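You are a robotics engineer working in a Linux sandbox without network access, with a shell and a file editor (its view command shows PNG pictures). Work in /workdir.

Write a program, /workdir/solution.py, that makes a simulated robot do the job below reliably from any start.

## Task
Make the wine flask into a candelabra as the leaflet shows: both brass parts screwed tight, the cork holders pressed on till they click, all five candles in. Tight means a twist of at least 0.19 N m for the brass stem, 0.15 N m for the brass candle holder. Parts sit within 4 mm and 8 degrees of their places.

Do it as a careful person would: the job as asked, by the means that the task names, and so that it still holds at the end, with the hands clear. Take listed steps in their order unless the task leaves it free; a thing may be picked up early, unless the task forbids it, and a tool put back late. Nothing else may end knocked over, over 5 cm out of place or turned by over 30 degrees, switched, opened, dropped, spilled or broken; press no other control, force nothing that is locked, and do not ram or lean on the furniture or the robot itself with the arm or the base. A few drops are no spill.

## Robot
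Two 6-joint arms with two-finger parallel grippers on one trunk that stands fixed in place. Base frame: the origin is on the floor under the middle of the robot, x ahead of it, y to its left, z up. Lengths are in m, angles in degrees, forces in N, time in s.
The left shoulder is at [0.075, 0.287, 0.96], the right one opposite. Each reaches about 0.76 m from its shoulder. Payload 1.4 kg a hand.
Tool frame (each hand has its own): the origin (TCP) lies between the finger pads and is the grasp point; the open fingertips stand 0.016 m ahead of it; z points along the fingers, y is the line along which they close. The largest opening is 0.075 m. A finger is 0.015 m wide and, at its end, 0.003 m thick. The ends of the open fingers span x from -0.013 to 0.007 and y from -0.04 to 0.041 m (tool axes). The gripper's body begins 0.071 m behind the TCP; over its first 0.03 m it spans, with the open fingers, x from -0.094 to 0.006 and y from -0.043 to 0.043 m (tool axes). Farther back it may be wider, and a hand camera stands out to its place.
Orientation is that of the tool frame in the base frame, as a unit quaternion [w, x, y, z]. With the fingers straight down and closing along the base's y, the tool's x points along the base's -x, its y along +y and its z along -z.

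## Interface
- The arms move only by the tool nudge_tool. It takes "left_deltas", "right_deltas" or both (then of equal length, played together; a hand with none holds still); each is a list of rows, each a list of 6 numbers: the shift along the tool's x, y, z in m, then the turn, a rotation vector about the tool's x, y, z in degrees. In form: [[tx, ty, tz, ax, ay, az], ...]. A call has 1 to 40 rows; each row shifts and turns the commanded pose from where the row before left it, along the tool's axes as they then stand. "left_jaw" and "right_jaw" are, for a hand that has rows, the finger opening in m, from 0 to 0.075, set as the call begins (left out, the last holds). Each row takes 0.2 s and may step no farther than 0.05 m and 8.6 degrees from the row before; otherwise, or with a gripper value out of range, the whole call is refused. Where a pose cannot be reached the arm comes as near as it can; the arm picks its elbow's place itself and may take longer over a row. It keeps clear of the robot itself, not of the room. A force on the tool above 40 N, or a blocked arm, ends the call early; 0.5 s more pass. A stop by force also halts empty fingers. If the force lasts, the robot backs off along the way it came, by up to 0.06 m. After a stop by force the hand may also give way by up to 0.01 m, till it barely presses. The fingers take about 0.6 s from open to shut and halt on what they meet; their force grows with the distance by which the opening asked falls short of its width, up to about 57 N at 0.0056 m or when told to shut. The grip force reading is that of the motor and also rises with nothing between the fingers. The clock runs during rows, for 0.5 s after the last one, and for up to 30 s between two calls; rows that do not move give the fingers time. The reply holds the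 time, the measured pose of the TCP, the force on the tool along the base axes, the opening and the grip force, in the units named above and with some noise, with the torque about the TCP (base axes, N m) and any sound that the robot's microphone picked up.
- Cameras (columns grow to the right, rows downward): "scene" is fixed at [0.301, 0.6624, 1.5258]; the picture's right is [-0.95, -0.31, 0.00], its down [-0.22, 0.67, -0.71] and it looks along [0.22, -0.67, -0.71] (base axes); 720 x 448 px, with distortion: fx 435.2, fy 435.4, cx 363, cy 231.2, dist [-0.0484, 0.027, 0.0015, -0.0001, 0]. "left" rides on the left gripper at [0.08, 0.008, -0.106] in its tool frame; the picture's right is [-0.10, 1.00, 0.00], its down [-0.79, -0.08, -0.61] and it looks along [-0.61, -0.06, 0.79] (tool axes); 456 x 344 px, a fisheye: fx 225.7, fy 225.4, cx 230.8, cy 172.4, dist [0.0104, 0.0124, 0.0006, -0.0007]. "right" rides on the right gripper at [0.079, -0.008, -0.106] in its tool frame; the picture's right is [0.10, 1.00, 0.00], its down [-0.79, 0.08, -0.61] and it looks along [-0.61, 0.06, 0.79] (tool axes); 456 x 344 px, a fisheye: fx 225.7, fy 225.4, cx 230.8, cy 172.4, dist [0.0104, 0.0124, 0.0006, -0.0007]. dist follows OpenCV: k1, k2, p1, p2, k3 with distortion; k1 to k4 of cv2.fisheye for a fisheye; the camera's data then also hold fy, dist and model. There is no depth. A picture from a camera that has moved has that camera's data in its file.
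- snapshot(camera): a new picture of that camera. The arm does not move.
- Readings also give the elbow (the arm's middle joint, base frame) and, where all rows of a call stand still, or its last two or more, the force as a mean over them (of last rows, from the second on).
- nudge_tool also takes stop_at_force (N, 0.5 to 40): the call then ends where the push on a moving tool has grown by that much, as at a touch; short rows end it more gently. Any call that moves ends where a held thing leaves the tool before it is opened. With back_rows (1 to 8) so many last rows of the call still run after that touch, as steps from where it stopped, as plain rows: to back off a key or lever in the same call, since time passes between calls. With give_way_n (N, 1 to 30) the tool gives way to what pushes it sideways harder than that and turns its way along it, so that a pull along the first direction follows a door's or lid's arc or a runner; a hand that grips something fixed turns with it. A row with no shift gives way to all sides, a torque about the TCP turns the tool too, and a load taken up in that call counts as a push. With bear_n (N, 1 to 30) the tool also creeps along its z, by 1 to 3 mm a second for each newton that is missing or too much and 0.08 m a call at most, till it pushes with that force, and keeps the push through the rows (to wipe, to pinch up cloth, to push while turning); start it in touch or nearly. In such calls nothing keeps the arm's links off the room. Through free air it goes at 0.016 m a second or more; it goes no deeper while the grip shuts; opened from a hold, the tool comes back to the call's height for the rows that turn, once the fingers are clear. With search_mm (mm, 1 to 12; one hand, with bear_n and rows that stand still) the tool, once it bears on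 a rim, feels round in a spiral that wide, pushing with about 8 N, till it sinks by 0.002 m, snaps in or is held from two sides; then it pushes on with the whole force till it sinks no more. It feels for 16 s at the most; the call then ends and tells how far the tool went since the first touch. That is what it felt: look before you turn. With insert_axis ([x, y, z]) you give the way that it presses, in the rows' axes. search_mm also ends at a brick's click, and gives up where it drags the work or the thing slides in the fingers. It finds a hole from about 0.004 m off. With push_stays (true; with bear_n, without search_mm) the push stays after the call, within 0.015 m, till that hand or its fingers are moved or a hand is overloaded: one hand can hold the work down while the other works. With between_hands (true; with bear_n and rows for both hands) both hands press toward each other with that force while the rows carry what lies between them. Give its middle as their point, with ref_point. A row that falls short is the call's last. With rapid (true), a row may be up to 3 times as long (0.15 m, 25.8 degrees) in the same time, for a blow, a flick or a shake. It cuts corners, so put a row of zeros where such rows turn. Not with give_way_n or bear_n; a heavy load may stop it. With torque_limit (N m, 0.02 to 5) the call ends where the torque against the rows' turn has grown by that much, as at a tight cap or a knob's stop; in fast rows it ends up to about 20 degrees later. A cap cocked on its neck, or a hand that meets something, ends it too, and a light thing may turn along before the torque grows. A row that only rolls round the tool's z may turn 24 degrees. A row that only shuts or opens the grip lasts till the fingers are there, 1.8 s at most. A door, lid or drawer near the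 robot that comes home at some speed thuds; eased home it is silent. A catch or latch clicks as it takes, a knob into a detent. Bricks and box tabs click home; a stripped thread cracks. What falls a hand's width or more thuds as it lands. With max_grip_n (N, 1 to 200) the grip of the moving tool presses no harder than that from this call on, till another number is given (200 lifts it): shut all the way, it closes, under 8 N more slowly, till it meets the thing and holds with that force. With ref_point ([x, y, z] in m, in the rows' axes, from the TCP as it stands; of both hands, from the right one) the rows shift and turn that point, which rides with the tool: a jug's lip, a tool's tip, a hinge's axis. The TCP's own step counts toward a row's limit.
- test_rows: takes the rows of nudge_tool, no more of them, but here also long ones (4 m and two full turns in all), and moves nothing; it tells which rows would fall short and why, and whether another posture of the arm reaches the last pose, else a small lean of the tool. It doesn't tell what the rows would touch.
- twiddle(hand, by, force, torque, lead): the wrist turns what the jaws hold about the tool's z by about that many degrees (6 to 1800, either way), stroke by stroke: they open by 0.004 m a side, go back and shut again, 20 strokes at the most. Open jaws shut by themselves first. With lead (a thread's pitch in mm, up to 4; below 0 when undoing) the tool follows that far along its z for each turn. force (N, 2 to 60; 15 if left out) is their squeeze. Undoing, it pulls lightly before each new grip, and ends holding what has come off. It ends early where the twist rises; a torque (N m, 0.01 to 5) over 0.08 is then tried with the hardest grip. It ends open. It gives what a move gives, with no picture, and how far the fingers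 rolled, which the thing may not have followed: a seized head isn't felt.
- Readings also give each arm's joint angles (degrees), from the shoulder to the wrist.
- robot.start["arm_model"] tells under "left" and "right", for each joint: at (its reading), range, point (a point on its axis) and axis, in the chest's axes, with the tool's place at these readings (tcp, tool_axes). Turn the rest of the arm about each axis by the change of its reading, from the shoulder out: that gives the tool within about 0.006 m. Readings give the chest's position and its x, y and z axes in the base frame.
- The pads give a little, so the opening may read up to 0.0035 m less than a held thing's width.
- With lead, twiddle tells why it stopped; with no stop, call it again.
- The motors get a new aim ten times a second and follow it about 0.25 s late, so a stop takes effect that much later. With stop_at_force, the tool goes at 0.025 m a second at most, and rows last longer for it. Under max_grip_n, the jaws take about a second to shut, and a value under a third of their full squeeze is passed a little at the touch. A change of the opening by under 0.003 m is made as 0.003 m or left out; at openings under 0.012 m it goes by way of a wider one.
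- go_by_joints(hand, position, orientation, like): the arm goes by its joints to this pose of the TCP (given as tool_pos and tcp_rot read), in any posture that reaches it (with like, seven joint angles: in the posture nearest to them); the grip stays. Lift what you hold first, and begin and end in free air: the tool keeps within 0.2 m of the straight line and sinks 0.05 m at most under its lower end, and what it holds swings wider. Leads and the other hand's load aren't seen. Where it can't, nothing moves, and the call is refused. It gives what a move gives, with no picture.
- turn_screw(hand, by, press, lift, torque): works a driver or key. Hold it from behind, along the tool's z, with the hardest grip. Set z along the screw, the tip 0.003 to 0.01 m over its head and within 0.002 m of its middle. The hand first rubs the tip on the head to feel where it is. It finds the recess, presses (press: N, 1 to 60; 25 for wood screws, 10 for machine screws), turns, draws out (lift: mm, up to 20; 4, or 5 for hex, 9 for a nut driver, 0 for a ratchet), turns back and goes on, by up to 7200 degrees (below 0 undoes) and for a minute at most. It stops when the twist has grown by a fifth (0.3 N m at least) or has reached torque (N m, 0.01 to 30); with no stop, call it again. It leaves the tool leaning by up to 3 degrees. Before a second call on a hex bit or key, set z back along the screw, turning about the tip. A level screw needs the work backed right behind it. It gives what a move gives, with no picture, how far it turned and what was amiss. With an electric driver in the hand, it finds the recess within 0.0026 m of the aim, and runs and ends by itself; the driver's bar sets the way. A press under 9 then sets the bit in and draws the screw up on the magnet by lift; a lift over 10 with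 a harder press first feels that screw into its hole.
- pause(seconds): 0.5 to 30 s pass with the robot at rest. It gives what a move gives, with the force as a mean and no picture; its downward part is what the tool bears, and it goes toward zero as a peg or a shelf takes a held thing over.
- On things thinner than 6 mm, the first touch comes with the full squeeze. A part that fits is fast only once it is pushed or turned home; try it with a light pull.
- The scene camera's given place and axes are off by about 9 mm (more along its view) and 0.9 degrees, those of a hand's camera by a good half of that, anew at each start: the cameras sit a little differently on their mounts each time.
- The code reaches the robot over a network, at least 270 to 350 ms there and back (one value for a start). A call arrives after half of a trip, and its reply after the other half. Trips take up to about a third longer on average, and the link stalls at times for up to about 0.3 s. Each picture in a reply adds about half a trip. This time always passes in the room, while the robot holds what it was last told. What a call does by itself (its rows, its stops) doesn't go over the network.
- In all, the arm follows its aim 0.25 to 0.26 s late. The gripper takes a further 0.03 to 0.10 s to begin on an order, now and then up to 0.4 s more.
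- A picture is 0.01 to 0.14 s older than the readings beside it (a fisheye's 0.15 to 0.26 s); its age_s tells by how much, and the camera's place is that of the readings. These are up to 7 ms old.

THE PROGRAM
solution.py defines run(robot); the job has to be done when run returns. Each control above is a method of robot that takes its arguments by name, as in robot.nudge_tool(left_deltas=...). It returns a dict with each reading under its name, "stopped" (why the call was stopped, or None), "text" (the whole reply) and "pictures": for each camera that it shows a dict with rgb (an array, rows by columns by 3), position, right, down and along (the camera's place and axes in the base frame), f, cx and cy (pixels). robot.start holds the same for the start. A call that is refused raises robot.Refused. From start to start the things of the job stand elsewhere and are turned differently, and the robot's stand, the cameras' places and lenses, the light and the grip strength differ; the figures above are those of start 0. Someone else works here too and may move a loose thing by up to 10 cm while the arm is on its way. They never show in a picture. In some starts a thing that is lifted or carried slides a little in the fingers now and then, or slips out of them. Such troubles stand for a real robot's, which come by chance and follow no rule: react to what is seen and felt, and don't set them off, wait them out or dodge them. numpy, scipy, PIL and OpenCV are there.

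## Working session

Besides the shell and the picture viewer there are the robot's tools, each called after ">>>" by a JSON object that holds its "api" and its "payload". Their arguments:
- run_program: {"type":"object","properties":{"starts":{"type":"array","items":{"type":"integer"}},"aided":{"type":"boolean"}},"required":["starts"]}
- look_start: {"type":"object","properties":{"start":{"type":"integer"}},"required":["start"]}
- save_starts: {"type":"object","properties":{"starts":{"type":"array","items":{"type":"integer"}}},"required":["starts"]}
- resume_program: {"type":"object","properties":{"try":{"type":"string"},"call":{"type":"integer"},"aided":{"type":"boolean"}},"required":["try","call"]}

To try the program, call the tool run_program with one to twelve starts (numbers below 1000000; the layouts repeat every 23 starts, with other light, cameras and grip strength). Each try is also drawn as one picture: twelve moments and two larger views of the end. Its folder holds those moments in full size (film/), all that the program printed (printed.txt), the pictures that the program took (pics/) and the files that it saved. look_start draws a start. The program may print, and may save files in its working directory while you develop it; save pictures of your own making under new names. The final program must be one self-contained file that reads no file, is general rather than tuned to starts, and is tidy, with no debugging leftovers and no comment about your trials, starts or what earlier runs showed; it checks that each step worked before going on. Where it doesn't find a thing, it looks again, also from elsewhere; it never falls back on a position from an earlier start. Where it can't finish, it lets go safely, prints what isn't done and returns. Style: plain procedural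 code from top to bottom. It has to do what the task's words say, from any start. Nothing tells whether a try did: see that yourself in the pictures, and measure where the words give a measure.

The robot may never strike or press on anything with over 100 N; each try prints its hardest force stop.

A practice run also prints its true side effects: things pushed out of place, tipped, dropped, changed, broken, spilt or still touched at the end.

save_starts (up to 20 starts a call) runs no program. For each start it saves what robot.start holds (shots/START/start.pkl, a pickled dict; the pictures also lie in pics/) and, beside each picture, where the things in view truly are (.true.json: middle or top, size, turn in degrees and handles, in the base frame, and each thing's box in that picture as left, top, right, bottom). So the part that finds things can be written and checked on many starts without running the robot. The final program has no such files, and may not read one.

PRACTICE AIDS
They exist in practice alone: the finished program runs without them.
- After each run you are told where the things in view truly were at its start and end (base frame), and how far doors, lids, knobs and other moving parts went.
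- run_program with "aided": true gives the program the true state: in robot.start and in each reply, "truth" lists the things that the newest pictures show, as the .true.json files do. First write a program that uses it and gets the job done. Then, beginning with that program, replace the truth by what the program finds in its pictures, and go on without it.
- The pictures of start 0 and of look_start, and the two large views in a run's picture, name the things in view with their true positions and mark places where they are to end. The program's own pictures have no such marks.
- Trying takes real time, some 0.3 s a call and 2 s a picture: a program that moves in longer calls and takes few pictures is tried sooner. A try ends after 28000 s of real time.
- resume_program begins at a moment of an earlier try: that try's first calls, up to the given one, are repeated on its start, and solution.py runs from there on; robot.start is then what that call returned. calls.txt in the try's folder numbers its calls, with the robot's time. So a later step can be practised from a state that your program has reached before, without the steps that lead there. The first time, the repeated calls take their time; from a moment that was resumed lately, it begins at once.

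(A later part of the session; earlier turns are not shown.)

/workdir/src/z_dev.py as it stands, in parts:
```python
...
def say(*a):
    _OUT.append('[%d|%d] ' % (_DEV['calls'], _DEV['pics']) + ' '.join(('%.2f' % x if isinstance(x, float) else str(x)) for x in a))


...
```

```bash
cd /workdir; cat > f.sh <<'E'
#!/bin/bash
# f.sh run from to [extra filter]
awk -F'[[|]' -v a=$2 -v b=$3 '$2+0>=a && $2+0<=b' /workdir/runs/0${1%_*}_start${1#*_}/say.txt | grep -v "${4:- tap \|  see\|  hold\|   at \|  line }" | cut -c1-${W:-170}
E
chmod +x f.sh; grep "STEP\|real" runs/037_start9/say.txt | cut -c1-60 | paste - - ; ./f.sh 37_9 1000 1400
```

```text
[34|10] STEP stand the flask within reach	[120|38] STEP lay out the parts
[120|38] STEP put the brass stem on	[171|58] STEP screw the brass stem tight
[230|66] STEP put the copper pan on	[267|82] STEP put the dark arm on
[360|111] STEP put the pale arm across it	[439|144] STEP put the bead on
[473|158] STEP put the middle drip dish on	[533|176] STEP put the brass holder on
[592|192] STEP screw the brass holder tight	[738|209] STEP see where the pegs are
[744|211] STEP put a drip dish on a peg	[804|235] STEP put a drip dish on a peg
[862|253] STEP put a drip dish on a peg	[905|271] STEP put a drip dish on a peg
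[955|291] STEP press a cork holder onto a peg	[1059|318] STEP press a cork holder onto a peg
[1130|343] STEP press a cork holder onto a peg	[1202|370] STEP press a cork holder onto a peg
[1283|397] STEP put a candle in	[1366|425] real 4207.70 cpu 181.96 robot 2520.60
[1019|303]   wiggle [-0.1  0.4 -2.9]
[1022|305]   DIP cork 0 [ 0.3 -0.5 -2.6] [-0.1  2.   0.5 -0.3  0.5  0.1]
[1024|306]   press 3.00 [-0.4  0.3 -0.9] [-0.3 -0.4  6.9] 2.40 [0.  2.1 1.2 2.1 0.2 0.2] 22.90
[1025|306]   press 4.50 [-0.7  0.5 -1. ] [-0.7 -0.3  6.7] 2.40 [0.2 2.5 1.8 3.  0.3 0.3] 22.90
[1027|307]   press 6.00 [-0.5  0.8 -1.8] [-0.5 -0.   6. ] 2.50 [0.2 2.8 2.3 4.  0.3 0.3] 22.90
[1028|307]   press 7.50 [-0.6  0.7 -2.3] [-0.6 -0.2  5.5] 2.60 [0.1 3.3 2.9 5.1 0.3 0.3] 22.90
[1030|308]   press 9.00 [-0.4  0.6 -2.3] [-0.5 -0.3  5.5] 2.60 [0.1 3.8 3.3 6.2 0.3 0.3] 22.90
[1031|308] TEXT ['heard: snap']
[1031|308]   press 10.50 [-1.2  0.1 -6.7] [-1.5 -1.   1.1] 3.20 [0.1 4.2 3.4 7.6 0.3 0.4] 22.90
[1033|309]   press 12.00 [-1.7 -0.  -8.6] [-0.4  0.3  0.5] 2.50 [0.1 4.7 4.4 7.9 0.3 0.4] 22.90
[1034|309]   press 13.50 [-1.8 -0.1 -9. ] [-0.4  0.2  0.2] 2.40 [0.1 5.3 5.  8.7 0.4 0.4] 22.90
[1036|310]   press 15.00 [-1.8  0.  -9.1] [-0.1  0.6  0.2] 3.00 [0.  5.8 5.5 9.5 0.4 0.4] 22.90
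[1037|310]   press 16.50 [ -2.7  -0.8 -11.5] [-1.1 -0.4 -2.3] 3.10 [-0.   6.3  5.5 10.6  0.4  0.5] 22.90
[1039|311]   press 18.00 [ -2.6  -0.7 -11.3] [-0.5  0.  -1.3] 1.10 [ 0.   6.9  6.2 11.   0.4  0.5] 22.90
[1040|311]   press 19.50 [ -2.5  -0.6 -13. ] [-0.6  0.1 -3. ] 1.20 [ 0.   7.3  6.6 11.7  0.5  0.5] 22.90
[1042|312]   press 21.00 [ -2.5  -0.8 -14.8] [-0.3 -0.  -4.3] 2.70 [ 0.   7.7  6.9 12.5  0.5  0.5] 22.90
[1043|312]   press 22.50 [ -2.4  -0.7 -16.1] [-0.2  0.1 -5.6] 2.80 [-0.   8.1  7.8 12.8  0.6  0.5] 22.90
[1045|313]   press 24.00 [ -1.7  -0.2 -15.9] [ 0.8  0.7 -4.7] 3.10 [-0.   8.7  8.2 13.8  0.6  0.5] 22.90
[1046|313]   press 25.50 [ -1.7   0.1 -16. ] [ 0.7  1.  -4.8] 3.10 [ 0.1  9.3  8.5 14.8  0.7  0.6] 22.90
[1048|314]   press 27.00 [ -1.7   0.  -16.4] [ 0.8 -2.3 -4.9] 3.30 [ 0.1  9.8  8.9 15.8  0.8  0.6] 22.90
[1049|314]   press 28.50 [ -1.    0.2 -16.9] [ 1.5 -2.1 -5.3] 3.20 [ 0.  10.2  9.2 17.   0.7  0.7] 22.90
[1054|316]   down [-4.2 -4.2  3.8]
[1058|317]   ON cork l 0.74 0.94 0.62 True [ 0.7  0.4 -3. ] 3.70
[1059|318]   ON cork r 0.56 1.00 0.94 False [-0.1  0.5  0.4] 1.20
[1059|318] STEP press a cork holder onto a peg
[1059|318] bring cork 4.41
[1059|318] fetch cork right [ 617. -253.  754.] pitch 40.00
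[1069|321]   got 22.90 [ 1.2 -0.5 -0.1]
[1072|322]   watch 4.58 231.00
[1089|328]   wiggle [ 0.4 -0.5 -0.8]
[1092|330]   DIP cork 0 [-0.4 -0.9 -0.8] [ 0.   2.   0.5 -0.7  0.1 -0.1]
[1094|331]   press 3.00 [ 0.1 -0.4 -1.2] [-0.1 -1.4  8.4] 2.60 [-0.   2.1  1.3  1.6  0.4 -0. ] 22.60
[1095|331]   press 4.50 [-0.  -0.7 -1.7] [-0.2 -1.7  7.8] 2.70 [-0.1  2.5  2.   2.5  0.5 -0. ] 22.60
[1097|332]   press 6.00 [ 0.4 -0.7 -2. ] [ 0.3 -1.8  7.6] 2.50 [-0.2  2.9  2.6  3.4  0.5 -0.1] 22.60
[1098|332]   press 7.50 [ 0.2 -0.9 -2.6] [ 0.1 -2.   6.9] 2.60 [-0.1  3.4  3.1  4.5  0.7 -0.1] 22.60
[1100|333]   press 9.00 [ 0.7 -0.9 -2.8] [ 0.6 -1.9  6.8] 2.30 [-0.2  3.8  3.7  5.4  0.6 -0.1] 22.60
[1101|333]   press 10.50 [ 0.6 -1.  -3.8] [ 0.4 -2.1  5.8] 2.50 [-0.1  4.3  4.2  6.5  0.7  0. ] 22.60
[1103|334]   press 12.00 [ 0.6 -1.2 -4. ] [ 0.5 -2.2  5.7] 2.40 [-0.1  4.6  4.8  7.1  0.8  0. ] 22.60
[1104|334]   press 13.50 [ 0.3 -1.4 -4.5] [ 0.2 -2.5  5.2] 2.50 [-0.   5.2  5.3  8.2  0.8  0. ] 22.60
[1105|334] TEXT ['heard: snap']
[1106|335]   press 15.00 [ 0.8 -1.3 -7.8] [ 0.5 -2.4  1.9] 2.60 [-0.1  5.6  5.1  9.7  0.9  0.1] 22.60
[1107|335]   press 16.50 [ -0.2  -2.3 -10.7] [-0.5 -3.5 -1.1] 2.90 [-0.1  6.2  5.9 10.2  0.8  0.1] 22.60
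[1109|336]   press 18.00 [ 0.2 -2.1 -9.6] [-0.1 -3.2  0.2] 2.60 [-0.1  6.8  6.6 10.6  0.8  0.1] 22.60
[1110|336]   press 19.50 [  0.2  -2.4 -11.5] [-0.1 -3.5 -1.7] 2.80 [-0.   7.2  6.7 11.9  0.8  0.1] 22.60
[1112|337]   press 21.00 [  0.3  -2.5 -14.4] [ 1.  -2.4  2.2] 2.30 [-0.   7.6  7.4 12.5  0.8  0.2] 22.60
[1113|337]   press 22.50 [ -0.2  -2.5 -16.4] [ 0.6 -2.4  0.2] 2.10 [-0.   8.4  7.4 13.7  0.7  0.2] 22.60
[1115|338]   press 24.00 [ -0.5  -1.9 -16.3] [ 0.4 -1.4  1.5] 1.60 [-0.1  8.9  8.2 14.2  0.7  0.2] 22.60
[1116|338]   press 25.50 [ -0.7  -1.9 -17. ] [ 0.2 -1.5  0.8] 1.70 [ 0.1  9.4  8.4 15.2  0.9  0.2] 22.60
[1118|339]   press 27.00 [ -0.6  -2.  -17. ] [ 0.6 -1.2  1.5] 1.30 [ 0.   9.9  8.9 15.9  0.9  0.3] 22.60
[1119|339]   press 28.50 [ -0.3  -1.4 -17.2] [ 0.9 -0.6  1.3] 1.20 [ 0.  10.5  9.2 17.1  1.1  0.3] 22.60
[1125|341]   down [-1.7 -2.5  3.3]
[1129|342]   ON cork l 0.83 1.00 0.79 False [ 0.2 -0.2 -0.6] 0.80
[1130|343]   ON cork r 0.59 1.00 0.92 False [ 0.1 -0.1 -0.2] 1.00
[1130|343] STEP press a cork holder onto a peg
[1130|343] bring cork 3.80
[1130|343] fetch cork right [ 394. -248.  754.] pitch 35.00
[1139|346]   got 22.00 [-1.2  0.7  0.2]
[1142|347]   watch 4.71 243.00
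[1162|355]   wiggle [ 0.2  0.4 -3.1]
[1165|357]   DIP cork 0 [ 0.1  0.4 -2.4] [-0.   1.9  0.9 -0.7  0.2 -0. ]
[1167|358]   press 3.00 [ 0.1 -0.1  0.2] [0.3 0.3 8.3] 2.90 [0.1 1.7 1.3 1.  0.1 0. ] 22.00
[1168|358]   press 4.50 [-0.  -0.2 -0. ] [0.2 0.2 8. ] 3.00 [0.1 2.1 1.7 1.7 0.  0.1] 22.00
[1170|359]   press 6.00 [ 0.  -0.1  0.1] [0.2 0.3 8.1] 3.00 [0.2 2.5 2.1 2.3 0.  0.1] 22.00
[1171|359]   press 7.50 [-0.1 -0.2 -0.3] [0.1 0.2 7.7] 3.10 [ 0.2  2.9  2.4  3.1 -0.1  0.2] 22.00
[1173|360]   press 9.00 [ 0.1 -0.  -0.2] [0.3 0.4 7.9] 3.00 [ 0.1  3.2  2.8  3.8 -0.2  0.2] 22.00
[1174|360]   press 10.50 [ 0.   0.1 -0.6] [0.2 0.5 7.5] 3.10 [ 0.2  3.6  3.2  4.5 -0.3  0.2] 22.00
[1176|361]   press 12.00 [-0.3  0.3 -2.2] [-0.2  0.6  5.8] 3.20 [ 0.2  3.8  3.6  5.2 -0.2  0.2] 22.00
[1177|361]   press 13.50 [-0.4  0.2 -2.7] [-0.4  0.5  5.3] 3.30 [ 0.2  4.1  4.3  5.5 -0.2  0.2] 22.00
[1179|362]   press 15.00 [-0.3  0.5 -2.7] [-0.3  0.8  5.4] 3.00 [ 0.1  4.5  4.7  6.2 -0.4  0.2] 22.00
[1180|362]   press 16.50 [-1.1  0.2 -4.1] [-1.1  0.4  3.9] 3.40 [ 0.2  4.8  5.1  6.6 -0.2  0.3] 22.00
[1181|362] TEXT ['heard: snap']
[1182|363]   press 18.00 [-0.9  0.3 -7.3] [-1.   0.5  0.7] 3.50 [ 0.2  4.9  5.3  7.3 -0.2  0.3] 22.00
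[1183|363]   press 19.50 [ -1.9  -0.3 -12.3] [-2.1 -0.2 -4.3] 3.90 [ 0.2  5.2  5.6  7.8 -0.2  0.3] 22.00
[1185|364]   press 21.00 [ -2.1  -0.5 -13.9] [-0.   1.4  0.9] 2.30 [ 0.2  5.8  6.6  7.5 -0.2  0.3] 22.00
[1186|364]   press 22.50 [ -2.3  -0.6 -14.3] [-0.1  1.3  0.5] 2.30 [ 0.2  6.4  6.8  7.9 -0.1  0.3] 22.00
[1188|365]   press 24.00 [ -2.5  -0.7 -14.5] [-0.1  1.3  0.9] 2.60 [ 0.2  6.8  7.2  8.2 -0.1  0.4] 22.00
[1189|365]   press 25.50 [ -2.5  -0.7 -14.7] [-0.2  1.3  0.8] 2.50 [ 0.2  7.2  7.5  8.5 -0.1  0.4] 22.00
[1191|366]   press 27.00 [ -2.6  -0.7 -14.9] [-0.   1.5  0.9] 2.70 [ 0.2  7.6  7.9  8.8 -0.1  0.4] 22.00
[1192|366]   press 28.50 [ -2.5  -0.7 -15.1] [0.1 1.5 0.7] 2.70 [ 0.2  8.   8.2  9.2 -0.1  0.4] 22.00
[1197|368]   down [-0.5  0.1  2.3]
[1201|369]   ON cork l 0.75 1.00 0.78 False [-0.   0.  -0.6] 0.40
[1202|370]   ON cork r 0.55 0.97 0.95 False [-0.  -0.1 -0.2] 0.30
[1202|370] STEP press a cork holder onto a peg
[1202|370] bring cork 4.77
[1202|370] fetch cork right [ 433. -487.  754.] pitch 40.00
[1211|373]   got 22.90 [-0.6  0.5  1. ]
[1215|374]   watch 4.17 221.00
[1242|382]   wiggle [ 0.5  0.4 -3.9]
[1245|384]   DIP cork 0 [ 0.8  0.5 -3.2] [-0.   1.9  0.9 -0.7  0.  -0.2]
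[1247|385]   press 3.00 [-0.4 -0.5 -1. ] [ 0.3 -0.2  6.2] 5.00 [-0.   1.7  1.2  0.8  0.4 -0.3] 22.90
[1248|385]   press 4.50 [-0.2 -0.8 -1. ] [ 0.6 -0.5  6.2] 5.00 [-0.1  2.   1.8  1.1  0.6 -0.3] 22.90
[1250|386]   press 6.00 [-0.2 -0.7 -1.7] [ 0.6 -0.4  5.5] 4.90 [-0.1  2.3  2.1  1.6  0.9 -0.3] 22.90
[1251|386]   press 7.50 [-0.2 -0.8 -1.8] [ 0.7 -0.4  5.4] 4.90 [-0.1  2.7  2.6  2.   1.1 -0.4] 22.90
[1253|387]   press 9.00 [-0.1 -0.8 -2.3] [ 0.8 -0.4  4.8] 4.70 [-0.1  3.   2.9  2.4  1.3 -0.5] 22.90
[1254|387]   press 10.50 [ 0.2 -1.1 -2.7] [ 1.  -0.7  4.4] 4.80 [-0.2  3.4  3.4  2.9  1.4 -0.5] 22.90
[1256|388]   press 12.00 [ 0.3 -1.  -3.4] [ 1.1 -0.6  3.7] 4.70 [-0.2  3.6  3.8  3.3  1.6 -0.5] 22.90
[1257|388] TEXT ['heard: snap']
[1257|388]   press 13.50 [-0.1 -1.3 -6.3] [ 0.6 -1.1  0.8] 5.10 [-0.1  3.8  4.1  3.8  1.9 -0.4] 22.90
[1259|389]   press 15.00 [ 0.1 -1.  -6.1] [ 0.9 -0.6  1. ] 5.00 [-0.2  4.1  5.1  3.7  2.  -0.5] 22.90
[1260|389]   press 16.50 [ 0.2 -1.1 -7. ] [ 1.  -0.8  0.1] 5.00 [-0.2  4.6  5.2  4.4  2.2 -0.5] 22.90
[1262|390]   press 18.00 [ 0.3 -1.  -6.8] [ 1.  -0.6  0.4] 4.80 [-0.2  4.9  5.7  4.7  2.4 -0.5] 22.90
[1263|390]   press 19.50 [-0.2 -1.6 -9.9] [ 0.3 -1.4 -2.8] 5.30 [-0.2  5.1  5.9  5.2  2.6 -0.6] 22.90
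[1265|391]   press 21.00 [ -0.1  -1.5 -10.9] [ 0.6 -1.1 -3.6] 5.00 [-0.2  5.9  5.9  5.8  2.8 -0.6] 22.90
[1266|391]   press 22.50 [  0.1  -1.6 -11.2] [ 0.8 -1.1 -3.9] 4.80 [-0.2  6.4  6.4  6.2  2.9 -0.6] 22.90
[1268|392]   press 24.00 [  0.1  -1.5 -11.1] [ 0.9 -1.  -3.7] 4.70 [-0.2  6.9  6.6  6.6  3.  -0.6] 22.90
[1269|392]   press 25.50 [  0.1  -1.5 -11.3] [ 0.9 -1.  -3.9] 4.70 [-0.2  7.3  6.9  7.1  3.2 -0.7] 22.90
[1271|393]   press 27.00 [ -0.2  -1.7 -11.2] [ 0.7 -1.1 -3.7] 4.80 [-0.2  7.6  7.3  7.3  3.4 -0.6] 22.90
[1272|393]   press 28.50 [ -0.1  -1.6 -11.2] [ 0.8 -1.  -3.7] 4.80 [-0.2  8.   7.6  7.8  3.6 -0.6] 22.90
[1278|395]   down [0.7 0.3 2.3]
[1282|396]   ON cork l 0.77 1.00 0.64 False [-0.2 -0.4 -0.2] 1.50
[1283|397]   ON cork r 0.61 1.00 1.00 False [-0.   0.1 -0.1] 1.70
[1283|397] STEP put a candle in
[1283|397] bring red 3.79
[1283|397] fetch red right [ 638. -344.  787.] pitch 45.00
[1293|400]   got 11.90 [-0.1 -0.4  0.6]
[1296|401]   watch 4.07 202.00
[1343|417]   wiggle [ 1.1  1.9 -1.9]
[1346|419]   DIP red 0 [ -0.3   0.4 -10. ] [-0.   1.   1.  -1.   0.1 -0.1]
[1352|421]   down [-0.5  0.1  4.6]
[1358|423]   down [-0.5  0.   4.7]
[1364|425]   down [-0.4  0.1  4.8]
[1364|425] TROUBLE the red candle does not go down
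[1366|425] Traceback (most recent call last):
[1366|425] real 4207.70 cpu 181.96 robot 2520.60
```

```bash
cd /workdir && ls && wc -l src/* && cat b.sh f.sh && cat src/a_kin.py src/b_motion.py
```

```text
b.sh
exp
f.sh
old
par
pics
py
runs
shots
solution.py
src
start0
tools
v
  138 src/a_kin.py
  210 src/b_motion.py
  107 src/c_shapes.py
  142 src/d_scene.py
  214 src/e_vision.py
  213 src/f_survey.py
  241 src/g_plan.py
  230 src/h_task.py
  338 src/i_mount.py
  127 src/j_job.py
  101 src/z_dev.py
 2061 total
#!/bin/bash
# development build; optional arguments: folder:call ... to resume from
cd /workdir; cat src/[a-y]_*.py $EXTRA src/z_dev.py > solution.py
if [ -n "$1" ]; then python3 - "$@" <<'P' >> solution.py
import sys
print('_RESUME =',[(a.split(':')[0],*map(int,a.split(':')[1:])) for a in sys.argv[1:]])
P
fi
[ -n "$LIMIT" ] && echo "_LIMIT = $LIMIT" >> solution.py
python3 -B -c "import solution"
#!/bin/bash
# f.sh run from to [extra filter]
awk -F'[[|]' -v a=$2 -v b=$3 '$2+0>=a && $2+0<=b' /workdir/runs/0${1%_*}_start${1#*_}/say.txt | grep -v "${4:- tap \|  see\|  hold\|   at \|  line }" | cut -c1-${W:-170}
"""Makes the wine flask into a candelabra. Lengths are in mm, angles in degrees, in the base frame."""
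from functools import cache

import cv2
import numpy as np
from scipy.linalg import block_diag
from scipy.sparse.csgraph import dijkstra
from scipy.spatial import ConvexHull
from scipy.spatial.distance import cdist
from scipy.spatial.transform import Rotation

# ---------------------------------------------------------------- geometry and kinematics

HANDS = ('left', 'right')
SIDE = {'left': -1.0, 'right': 1.0}
OTHER = {'left': 'right', 'right': 'left'}
SHOULDER = {hand: np.array([60.0, -300 * SIDE[hand], 960.0]) for hand in HANDS}
LIMITS = np.array([[-148, 173], [-88, 118], [2, 175], [-88, 88], [2, 178], [-118, 118.0]])
WRIST_TO_TCP = np.array([44.0, 0.0, 166.3])
UP = np.array([0.0, 0.0, 1.0])
TABLE = 740.0
DICE = np.random.default_rng(0)


def norm(v):
    return np.linalg.norm(v, axis=-1)


def unit(v):
    return v / (norm(v)[..., None] + 1e-12)


def wrap(angle, period=360):
    return (angle + period / 2) % period - period / 2


def heading(v):
    return np.degrees(np.arctan2(v[..., 1], v[..., 0]))


def level(angle):
    """The level unit vector with this heading."""
    return spin(2, angle)[..., 0]


def turn(vector):
    return cv2.Rodrigues(np.radians(np.asarray(vector, float)))[0]


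def turn_vector(matrix):
    return np.degrees(Rotation.from_matrix(matrix).as_rotvec())


def between(a, b):
    return np.degrees(np.arctan2(norm(np.cross(a, b)), np.vecdot(a, b)))


def turn_onto(a, b):
    """The shortest turn that takes direction a to direction b."""
    return turn(unit(np.cross(a, b)) * between(a, b))


def spin(axis, angle):
    """Turns about a coordinate axis, for one angle or an array of them."""
    a = np.radians(angle)
    i, j = (axis + 1) % 3, (axis + 2) % 3
    R = np.zeros(np.shape(a) + (3, 3))
    R[..., axis, axis] = 1
    R[..., i, i] = R[..., j, j] = np.cos(a)
    R[..., j, i] = np.sin(a)
    R[..., i, j] = -R[..., j, i]
    return R


def attitude(yaw, pitch, roll=0):
    """Tool axes: at pitch 0 the fingers point down, at 90 they point level toward yaw."""
    return spin(2, yaw) @ spin(1, 180 - pitch) @ spin(2, roll)


def chain(hand, q):
    """Shoulder, elbow, forearm end, wrist and TCP, and the tool's axes, at joint angles q."""
    s = SIDE[hand]
    R = spin(2, s * q[..., 0])
    points = [SHOULDER[hand] + R @ [20.0, 0, 0]]
    for angle, link in ((q[..., 1], [0, 0, 264.0]), (q[..., 2] - 90, [245.0, 0, 60]), (q[..., 3], [74.0, 0, 0])):
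        R = R @ spin(1, angle)
        points.append(points[-1] + R @ link)
    R = R @ spin(2, s * (90 - q[..., 4])) @ spin(0, s * q[..., 5]) @ spin(1, 90)
    return points + [points[-1] + R @ WRIST_TO_TCP], R


def forward(hand, q):
    points, R = chain(hand, q)
    return points[-1], R


def inverse(hand, p, R):
    """Joint angles for a tool pose, and how far they are from a limit (below 0: out of reach)."""
    s = SIDE[hand]
    wrist = p - R @ WRIST_TO_TCP - SHOULDER[hand]
    swing = heading(wrist)
    A = spin(2, -swing) @ R
    aside = np.degrees(np.arcsin(np.clip(A[..., 1, 2], -1, 1)))
    dip = -heading(A[..., ::2, 2])
    roll = heading((spin(2, -aside) @ spin(1, -dip) @ A)[..., 1:, 1])
    span = np.stack([norm(wrist[..., :2]) - 20, wrist[..., 2]], -1) - 74 * level(-dip)[..., :2]
    upper, lower = 264.0, np.hypot(245, 60)
    c = (norm(span) ** 2 - upper ** 2 - lower ** 2) / (2 * upper * lower)
    bend = np.degrees(np.arccos(np.clip(c, -1, 1)))
    shoulder = 90 - heading(span) - heading(lower * level(bend) + [upper, 0, 0])
    elbow = bend + np.degrees(np.arctan2(60, 245))
    q = np.stack([s * swing, shoulder, elbow, dip - shoulder - elbow + 90, 90 - s * aside, s * roll], -1)
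    return q, np.minimum(leeway(q), bend - 10 - 100 * np.maximum(c - 1, 0))


def leeway(q):
    return np.minimum(q - LIMITS[:, 0], LIMITS[:, 1] - q).min(-1)


def nudged(values):
    """The values, then copies with each in turn a hundredth larger."""
    return values[..., None, :] + 0.01 * np.eye(values.shape[-1] + 1)[:, 1:]


def jacobian(hand, q, point=(0, 0, 0)):
    """How a point of the tool shifts, and how the tool turns, for each degree of each joint."""
    p, R = forward(hand, nudged(q))
    p = p + R @ np.asarray(point, float)
    return np.c_[p[1:] - p[0], turn_vector(R[1:] @ R[0].T)].T / 0.01


def gravity(hand, q):
    """About the torque (N m) that the arm's weight puts on each joint."""
    (shoulder, elbow, fore, wrist, _), R = chain(hand, nudged(q))
    mass_height = (0.6 * shoulder + 1.02 * elbow + 0.52 * fore + 1.27 * wrist + R @ [8.0, 0, 59])[..., 2]
    return -9.8e-3 * (mass_height[..., 1:] - mass_height[..., :1]) / np.radians(0.01)


# ---------------------------------------------------------------- the arms

FRICTION = np.array([0.42, 1.35, 0.8, 1.0, 0.75, 0.9])     # how far a moving joint trails its command
BACKLASH = np.array([0.165, 0.03, 0.04, 0.03, 0.03, 0.05])  # how far its reading is ahead of it then
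STIFFNESS = np.radians([80, 80, 80, 10, 10, 10])           # N m for each degree of lag
MIDDLE = np.array([0, 20, 90, 40, 90, 0])
PINCH = np.array([0.0, 0.0, 10.0])                         # the middle of the rounded fingertips, in tool axes
OPEN = 75.0
ARM = {}
JOB = {}


def begin_arms(robot):
    JOB['robot'] = robot
    for hand in HANDS:
        ARM[hand] = dict(errors=np.zeros(29), friction=FRICTION, bias=np.zeros(6), load=0 * UP, held=None)
    take_readings(robot.start)
    for hand in HANDS:
        anchor(hand)


def anchor(hand):
    """Commands the pose that the arm has, so that the program knows where the next rows begin."""
    arm = ARM[hand]
    arm['command'] = np.clip(arm['read'], LIMITS[:, 0] + 1, LIMITS[:, 1] - 1)
    p, R = forward(hand, arm['command'])
    try:
        take_readings(JOB['robot'].go_by_joints(
            hand=hand, position=(p / 1000).tolist(), like=np.insert(arm['command'], 2, 0).tolist(),
            orientation=Rotation.from_matrix(R).as_quat(scalar_first=True).tolist()))
    except JOB['robot'].Refused as refusal:
        say('REFUSED', refusal)
        arm['command'] = arm['read'].copy()


def take_readings(reply):
    """Joins the rounded joint angles and tool pose of a reply into finer joint angles."""
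    for hand, arm in ARM.items():
        q = np.delete(np.array(reply[hand + '_joint angles'], float), 2)
        p, R = forward(hand, q)
        turned = turn_vector(Rotation.from_quat(reply[hand + '_tcp_rot'], scalar_first=True).as_matrix() @ R.T)
        J = jacobian(hand, q)
        miss = np.r_[np.array(reply[hand + '_tool_pos']) * 1000 - p, turned]
        arm['read'] = q + J.T @ np.linalg.solve(J @ J.T + 1.5 * np.eye(6), miss)
        arm['joints'] = arm.get('joints', q).clip(arm['read'] - BACKLASH, arm['read'] + BACKLASH)
        arm['opening'] = reply[hand + '_opening'] * 1000


def lag(hand):
    return ARM[hand]['command'] - ARM[hand]['read']


def joints(hand):
    """The joint readings without the gears' backlash."""
    return ARM[hand]['joints']


def joint_errors(hand, q, errors):
    """Offset, sag under weight, scale error and play of each joint."""
    offset, sag, scale = errors[..., :6], errors[..., 6:12], errors[..., 12:18]
    return offset + sag * gravity(hand, q) + scale * (q - MIDDLE) / 100 + errors[..., 23:]


def true_pose(hand, q, errors):
    """Where the tool is, given the errors of the joints and the shift and lean of the arm's base."""
    p, R = forward(hand, q + joint_errors(hand, q, errors))
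    lean = spin(0, errors[..., 21]) @ spin(1, errors[..., 22])
    return SHOULDER[hand] + errors[..., 18:21] + np.matvec(lean, p - SHOULDER[hand]), lean @ R


def tool(hand):
    return true_pose(hand, joints(hand), ARM[hand]['errors'])


def aim(hand, p, R):
    """The joint readings that put the tool truly at this pose, and their margin."""
    errors = ARM[hand]['errors']
    lean = spin(0, errors[21]) @ spin(1, errors[22])
    q, margin = inverse(hand, SHOULDER[hand] + (p - SHOULDER[hand] - errors[18:21]) @ lean, lean.T @ R)
    q = q - joint_errors(hand, q - errors[:6], errors)
    return q, np.minimum(margin, leeway(q))


def bearing(hand, q):
    """The lag at which the joints rest free of friction: it bears the hand's load and the motors' own bias."""
    return ARM[hand]['bias'] + ARM[hand]['load'] @ np.degrees(jacobian(hand, q, PINCH)[:3]) / 1000 / STIFFNESS


def play(hand, commands, still=1, jaw=None, **options):
    """Sends joint commands as rows of nudge_tool, and returns the text of the replies."""
    arm = ARM[hand]
    path = [arm['command']]
    for q in commands:
        q = np.clip(q, LIMITS[:, 0] + 0.2, LIMITS[:, 1] - 0.2)
        p, R = forward(hand, np.linspace(path[-1], q, 9))
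        rows = 8 * max(norm(np.diff(p, axis=0)).max() / 45, norm(turn_vector(R[:-1].mT @ R[1:])).max() / 8)
        path += list(np.linspace(path[-1], q, int(rows) + 2)[1:])
    path += [path[-1]] * still
    p, R = forward(hand, np.array(path))
    rows = np.c_[np.einsum('nij,ni->nj', R[:-1], np.diff(p, axis=0)) / 1000, turn_vector(R[:-1].mT @ R[1:])]
    if jaw is not None:
        options[hand + '_jaw'] = float(np.clip(jaw, 0, OPEN)) / 1000
    text = ''
    for first in range(0, len(rows), 40):
        reply = JOB['robot'].nudge_tool(**{hand + '_deltas': rows[first:first + 40].round(9).tolist()}, **options)
        take_readings(reply)
        text += reply['text']
        arm['moved'] = True
        arm['command'] = path[min(first + 40, len(rows))]
        if reply['stopped'] or 'short' in reply['text']:
            anchor(hand)
            raise RuntimeError('the %s arm was stopped: %s' % (hand, reply['stopped'] or 'it fell short'))
    return text


def grip(hand, opening, force=200, still=2):
    return play(hand, [], still=still, jaw=opening, max_grip_n=force)


def learn_friction(hand, way, excess):
    """Takes note that joints which went this way trailed their commands by that much more than expected."""
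    arm = ARM[hand]
    arm['bias'] = (arm['bias'] + 0.4 * excess * way).clip(-2, 2)
    arm['friction'] = (arm['friction'] + 0.15 * excess * abs(way)).clip(0.7 * FRICTION, 1.4 * FRICTION)


def follow(hand, path, touching=False, **options):
    """Leads the joints along a path, each command ahead of it by the joint's friction."""
    arm, last = ARM[hand], joints(hand)
    lead = arm['command'] - last - bearing(hand, last)
    run, commands = np.zeros(6), []
    for q in path:
        way = np.sign(q - last) * (abs(q - last) > 0.04)
        lead = np.where(way, way * (arm['friction'] + BACKLASH), lead)
        run = np.where(way * run < 0, 0, run) + (q - last) * abs(way)
        for passed in ([q] if commands else [last, q]):
            commands.append(passed + lead + bearing(hand, passed))
        last = np.where(way, q, last)
    text = play(hand, commands, **options)
    if not touching:
        way = np.sign(run) * (abs(run) > 0.5)
        learn_friction(hand, way, way * (last - joints(hand)).clip(-1, 1))
    return text


def glide(hand, p, R, step=8.0, **options):
    """Moves the tool along a straight line, slower toward its end."""
    p0, R0 = tool(hand)
    swing = turn_vector(R @ R0.T)
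    count = int(1.4 * max(norm(p - p0), 4 * norm(swing)) / step) + 2
    shares = 1 - np.linspace(1, 0, count + 1)[1:] ** 1.5
    return follow(hand, [aim(hand, p0 + s * (p - p0), turn(s * swing) @ R0)[0] for s in shares], **options)


def relax(hand):
    play(hand, [ARM[hand]['read'] + bearing(hand, joints(hand))])


def tap(hand, step):
    """Turns joints by about a small step with a short pulse; a steady push would make them stick and then jump."""
    q, way = joints(hand), np.sign(step)
    rest = ARM[hand]['read'] + bearing(hand, q)
    play(hand, [rest + way * (ARM[hand]['friction'] + 2.2 * np.sqrt(abs(step))), rest + step / 2], still=0)
    learn_friction(hand, way, np.sqrt(abs(step)) - np.sqrt((way * (joints(hand) - q)).clip(0)))


def trim(hand, point, target, tolerance, way=UP):
    """Taps the wrist joints till a point of the tool lies on the line that runs this way through the target."""
    flatten = np.c_[np.eye(2), -way[:2] / way[2]]
    for _ in range(14):
        p, R = tool(hand)
        miss = flatten @ (target - p - R @ point)
        if norm(miss) < tolerance:
            return
        J = flatten @ jacobian(hand, joints(hand), point)[:3, 3:5]
        step = np.linalg.solve(J, miss).clip(-1.2, 1.2)
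        tap(hand, np.r_[0, 0, 0, step * (abs(step) * norm(J.T) > 0.6 * tolerance), 0])
        say('    tap', miss.round(1))


def dip(hand, point, drop):
    """Lowers a point of the tool by the shoulder alone, so that no other joint's friction jerks it aside.
    Where it falls short, it pushes a few newtons harder. Tells whether it got there."""
    q, shoulder = joints(hand), np.eye(6)[1] * np.sign(drop)
    goal = q + shoulder * abs(drop / jacobian(hand, q, point)[2, 1])
    follow(hand, np.linspace(q, goal, int(abs(drop) / 1.5) + 2)[1:], touching=True)
    for _ in range(4):
        short = (goal - joints(hand)) @ shoulder
        if short < 0.25 or lag(hand)[1] > FRICTION[1] + 0.6:
            break
        play(hand, [ARM[hand]['command'] + shoulder * min(short, 0.4)])
    return short < 0.25


def centre_on(hand, target, tolerance):
    """Takes the fingertips the last few millimetres to a point."""
    for _ in range(3):
        trim(hand, PINCH, target, tolerance)
        drop = spot(hand, PINCH)[2] - target[2]
        if abs(drop) < 1.5 * tolerance:
            return
        dip(hand, PINCH, drop)


def wiggle(hand):
    """Circles the wrist's commands just past its friction, which frees a part that has caught on an edge."""
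    circle = level(np.arange(0, 721, 60))[:, :2] * np.r_[np.linspace(0.9, 1.7, 12), 0][:, None]
    return play(hand, ARM[hand]['command'] + FRICTION * np.pad(circle, ((0, 0), (3, 1))))
```

```bash
cd /workdir && cat src/c_shapes.py src/d_scene.py
```

```text
# ---------------------------------------------------------------- shapes

STEP = 1.0                                  # spacing of the points along an edge
FACETS = level(np.arange(24) * 15.0)


def along(a, b):
    """Evenly spaced points between a and b."""
    count = int(norm(b - a) / STEP) + 1
    return a + np.outer((np.arange(count) + 0.5) / count, b - a)


def lathe(*profile, x=0.0, sign=1, rims=(0, -1)):
    """Convex pieces turned about an upright axis from (radius, height) pairs; sign -1 makes a hollow."""
    profile = np.array(profile, float)
    pieces = []
    for (r0, z0), (r1, z1) in zip(profile, profile[1:]):
        slope = (r1 - r0) / (z1 - z0)
        walls = np.c_[FACETS - slope * UP, slope * z0 - 0.99 * r0 - x * FACETS[:, 0]]
        sides = along(np.array([x, r0, z0, slope]), np.array([x, r1, z1, slope]))
        pieces.append(dict(sign=[sign], planes=[np.r_[walls, [[0, 0, -1, z0], [0, 0, 1, -z1]]]], sides=sides,
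                           bounds=[[x, 0, (z0 + z1) / 2, 0, 0, (z1 - z0) / 2, max(r0, r1)]]))
    for r, z in profile[list(rims)]:
        out = level(np.linspace(0, 360, int(2 * np.pi * r / STEP), endpoint=False))
        pieces.append(dict(edges=np.c_[r * out + [x, 0, z], np.cross(UP, out)]))
    return pieces


def loft(*sections, sign=1):
    """Convex pieces between level rectangles, each given as (z, x0, x1, y0, y1)."""
    rings = np.array([[(x0, y0, z), (x1, y0, z), (x1, y1, z), (x0, y1, z)] for z, x0, x1, y0, y1 in sections], float)
    lines = [(ring[k - 1], ring[k]) for ring in rings[[0, -1]] for k in range(4)]
    pieces = []
    for lower, upper in zip(rings, rings[1:]):
        corners = np.r_[lower, upper]
        lines += zip(lower, upper)
        pieces.append(dict(sign=[sign], planes=[np.resize(ConvexHull(corners).equations, (26, 4))],
                           bounds=[np.r_[corners.min(0) + corners.max(0), np.ptp(corners, axis=0), 0] / 2]))
    return pieces + [dict(edges=along(np.r_[a, unit(b - a)], np.r_[b, unit(b - a)])) for a, b in lines]


def drum(radius, z0, z1, **options):
    return lathe((radius, z0), (radius, z1), **options)


def bore(radius, z0, z1, **options):
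    return drum(radius, z0, z1, sign=-1, **options)


def block(length, width, z0, z1, sign=1):
    return loft(*[(z, -length / 2, length / 2, -width / 2, width / 2) for z in (z0, z1)], sign=sign)


def shape(pieces, colour=None, coloured_from=-np.inf):
    """Joins pieces. The colour is given by the lowest and highest hue, saturation and brightness."""
    empty = dict(sign=np.zeros(0), planes=np.zeros((0, 26, 4)), bounds=np.zeros((0, 7)),
                 edges=np.zeros((0, 6)), sides=np.zeros((0, 4)))
    joined = {key: np.concatenate([none] + [piece.get(key, none) for piece in pieces]) for key, none in empty.items()}
    bounds = joined['bounds'] = joined['bounds'][joined['sign'] > 0]
    half = bounds[:, 3:6] + bounds[:, 6:] * [1, 1, 0]
    low, high = (bounds[:, :3] - half).min(0), (bounds[:, :3] + half).max(0)
    points = np.random.default_rng(0).uniform(np.maximum(low, [-np.inf, -np.inf, coloured_from]), high, (600, 3))
    inside = ((joined['planes'] @ np.c_[points, np.ones(600)].T).max(1) < -2).any(0)
    skin = np.concatenate([joined['edges'][::11, :3]] + [r * FACETS[::2] + [x, 0, z] for x, r, z, _ in joined['sides'][::-20]])
    return dict(joined, colour=colour, core=points[inside][:40], skin=skin, middle=(low + high) / 2, size=high - low)


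@cache
def fingers(opening, stout=0):
    sections = np.array(FINGER) + [2 * stout, -2 * stout, stout, opening / 2, opening / 2 + stout]
    return shape(loft(*sections) + loft(*sections * [1, 1, 1, -1, -1]), ((-60, 0, 0), (300, 1, 0.55)))


def wooden_arm(notch, web, colour):
    pegs = drum(3, 14, 26.4, x=PEG) + drum(3, 14, 26.4, x=-PEG)
    return shape(block(200, 18, 0, 14) + block(18.4, 18, *notch, sign=-1) + bore(3.45, *web) + pegs, colour)


FINGER = (-63.5, -97, 8, 2.2, 23.6), (-56.5, -60, 8.9, 2.1, 23.2), (-14.8, -27, 7.9, 0, 6.4), (12.5, -7.6, 7, 0, 2)
PALM = shape(loft(*[(z, -75, -14, -30, 30) for z in (-200, -100)], *[(z, -105, 8, -55, 55) for z in (-90, -61)]))
PEG = 86.0
SLOTS = np.arange(-2, 3) * 36.0
BRASS = (33, 0.48, 0.1), (75, 1, 9)
WOOD = (28, 0.3, 0.35), (58, 0.68, 9)
CANDLE = lathe((6.5, 0), (6.5, 75), (1.5, 83.5), rims=(0,))
SHAPES = {
    'flask': shape(lathe((50, 0), (53.5, 12), (58, 28), (63, 46), (64.2, 62), (61.3, 80), (58, 101), rims=(0,))
                   + lathe((52, 101), (47, 110), (35.4, 123), (23.5, 136), (16.4, 151), (13.7, 163), (13.2, 176),
                           rims=(0,))
                   + drum(15.9, 176, 182, rims=()) + drum(13.1, 182, 201, rims=(1,)) + bore(8.6, 182, 201, rims=(1,)),
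                   ((75, 0.1, 0.08), (150, 0.6, 0.5)), coloured_from=105),
    'stem': shape(drum(18, 0, 22) + bore(14.5, 0, 16, rims=(0,)) + drum(3, 22, 82, rims=(1,)), BRASS),
    'pan': shape(drum(29, 0, 10) + bore(27.4, 2.5, 10, rims=(0,)) + drum(9, 2.5, 10.4, rims=(1,))
                 + bore(3.3, 0, 10.4), ((5, 0.33, 0.2), (31, 1, 9))),
    'dark': wooden_arm((7, 14), (0, 7), ((5, 0.18, 0.12), (60, 0.62, 0.7))),
    'pale': wooden_arm((0, 7), (7, 14), WOOD),
    'bead': shape(lathe((10.5, 0), (13, 7), (13, 17), (10.5, 24)) + bore(3.3, 0, 24), ((-35, 0.15, 0.1), (12, 0.7, 1))),
    'dish': shape(drum(22, 0, 9) + bore(20.4, 2, 9, rims=(0,)) + bore(3.4, 0, 2), ((-60, 0, 0.45), (300, 0.11, 9))),
    'holder': shape(drum(13.8, 0, 28) + bore(7.2, 12, 28, rims=(1,)) + bore(3.3, 0, 10, rims=(0,)), BRASS),
    'cork': shape(drum(12, 0, 28) + bore(7.2, 12, 28, rims=(1,)) + bore(3.3, 0, 10, rims=(0,)),
                  ((25, 0.28, 0.15), (64, 0.85, 9))),
    'red': shape(CANDLE, ((-25, 0.4, 0.1), (17, 1, 9))),
    'white': shape(CANDLE, ((-60, 0, 0.4), (110, 0.25, 9))),
    'rack': shape(block(184, 44, 0, 21), WOOD),
}


# ---------------------------------------------------------------- what is where: a Kalman filter over arms and things

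THINGS = []
ERROR_SPREAD = np.r_[[1.2, 1.2, 1.2, 2.5, 2.5, 3], [0, .05, .12, .2, .25, .2], [.3] * 6, [5, 3, 3], [.4, .4]]
ERROR_MEAN = np.r_[[0] * 6, [0, .05, 0, .4, .6, .1], [.25, .35, .9, .5, .25, 0], [0, 0, 0], [0, 0]]
PLAY = np.array([0.15, 0.15, 0.15, 0.2, 0.2, 0.2])          # what a joint may be off by from one pose to the next
ON_TABLE = np.array([1, 1, 0.005, 0.01, 0.01, 0.4])         # how a thing that stands on the table may be off


def begin_scene(pictures):
    JOB.update(spread=np.diag(np.tile(np.r_[ERROR_SPREAD, PLAY], 2) ** 2), fallen=set(), unseen=np.ones(GRID.shape[:2]))
    for number, hand in enumerate(HANDS):
        arm, picture = ARM[hand], pictures[hand]
        arm.update(at=slice(29 * number, 29 * number + 29), errors=np.r_[ERROR_MEAN, np.zeros(6)], looked=joints(hand))
        p, R = forward(hand, arm['read'])
        axes = Rotation.from_matrix(np.c_[picture['right'], picture['down'], picture['along']]).as_matrix()
        mount = (np.array(picture['position']) * 1000 - p) @ R, R.T @ axes
        arm['camera'] = place(dict(number=-1), hand, *mount, [5, 4, 5, 0.45, 0.45, 0.45])
        for kind, form in (('fingers', fingers(round(arm['opening'], 1))), ('palm', PALM)):
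            arm[kind] = place(dict(number=-1, kind=kind, form=form), hand, np.zeros(3), np.eye(3), np.zeros(6))


def place(thing, parent, p, R, spread):
    """Sets a thing's pose on its parent (None, a hand or a thing), and how far off it may be."""
    if 'at' not in thing:
        thing['at'] = slice(len(JOB['spread']), len(JOB['spread']) + 6)
        JOB['spread'] = np.pad(JOB['spread'], (0, 6))
    thing.update(parent=parent, p=np.array(p, float), R=R)
    JOB['spread'][thing['at']] = JOB['spread'][:, thing['at']] = 0
    loosen(thing, spread)
    return thing


def add(kind, parent, p, R, spread):
    thing = dict(number=len(JOB['spread']), kind=kind, form=SHAPES[kind], belief=0.0, tints=[], mounted=False)
    THINGS.append(place(thing, parent, p, R, spread))
    return thing


def hang(thing, parent, spread):
    """Lets a thing ride on another parent from now on."""
    (p, R), (origin, axes) = pose(thing), pose(parent)
    place(thing, parent, (p - origin) @ axes, axes.T @ R, spread)


def loosen(thing, spread):
    JOB['spread'][thing['at'], thing['at']] += np.diag(np.square(spread))


def pose(node):
    if node is None:
        return np.zeros(3), np.eye(3)
    if isinstance(node, str):
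        return tool(node)
    p, R = pose(node['parent'])
    return p + R @ node['p'], R @ node['R']


def spot(node, point):
    p, R = pose(node)
    return p + R @ np.asarray(point, float)


def middle(thing):
    return spot(thing, thing['form']['middle'])


def every(*kinds):
    return [thing for thing in THINGS if thing['kind'] in kinds]


def others(*things):
    return [thing for thing in THINGS if thing not in things]


def mounted(*kinds):
    return [thing for thing in every(*kinds) if thing['mounted']]


def rides_on(node, thing):
    return node is thing or (isinstance(node, dict) and rides_on(node['parent'], thing))


def forget(thing):
    THINGS[:] = [other for other in THINGS if not rides_on(other, thing)]


def clearance(points, things):
    """About how far each point is from the nearest of these things."""
    least = np.full(points.shape[:-1], 90.0)
    for thing in things:
        form, (p, R) = thing['form'], pose(thing)
        local = (points - p) @ R
        near = (abs(local - form['middle']) < form['size'] / 2 + 90).all(-1)
        beyond = abs(local[near][:, None] - form['bounds'][:, :3]) - form['bounds'][:, 3:6]
        aside = norm(beyond[..., :2].clip(0)) - form['bounds'][:, 6]
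        least[near] = np.minimum(least[near], np.hypot(aside.clip(0), beyond[..., 2].clip(0)).min(1, initial=90))
    return least


def sensitivity(node, point):
    """How a point that rides on the node shifts, and how the node turns, with each unknown."""
    J = np.zeros((6, len(JOB['spread'])))
    while isinstance(node, dict):
        R = pose(node['parent'])[1]
        lever = np.radians(np.cross(R.T, point - pose(node)[0]).T)
        J[:, node['at']] = np.block([[R, lever], [np.zeros((3, 3)), R]])
        node = node['parent']
    if node:
        p, R = true_pose(node, joints(node), nudged(ARM[node]['errors']))
        p = p + R @ ((point - p[0]) @ R[0])
        J[:, ARM[node]['at']] = np.c_[p[1:] - p[0], turn_vector(R[1:] @ R[0].T)].T / 0.01
    return J


def learn(J, weight, pull, error):
    """Kalman update from a fit with these normal equations and this error of its own."""
    gain = JOB['spread'] @ J.T @ np.linalg.inv(np.eye(len(J)) + weight @ (J @ JOB['spread'] @ J.T + error))
    change = gain @ pull
    JOB['spread'] -= gain @ weight @ J @ JOB['spread']
    JOB['spread'] = (JOB['spread'] + JOB['spread'].T) / 2
    for arm in ARM.values():
        arm['errors'] = arm['errors'] + change[arm['at']]
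    for thing in THINGS + [arm['camera'] for arm in ARM.values()]:
        thing['p'] = thing['p'] + change[thing['at']][:3]
        thing['R'] = turn(change[thing['at']][3:]) @ thing['R']


def allow_for_play():
    """The farther an arm has gone since the last picture, the less is known of its joints' play."""
    for hand, arm in ARM.items():
        kept = np.exp(-norm(joints(hand) - arm['looked']) / 25 - 0.3 * arm.pop('moved', 0))
        play_at = np.arange(29)[23:] + arm['at'].start
        arm['errors'][23:] *= kept
        JOB['spread'][play_at] *= kept
        JOB['spread'][:, play_at] *= kept
        loosen(arm, np.sqrt(1 - kept ** 2) * np.r_[0.01 * ERROR_SPREAD, PLAY])
        arm['looked'] = joints(hand)
        arm['fingers']['form'] = fingers(round(arm['opening'], 1))
```

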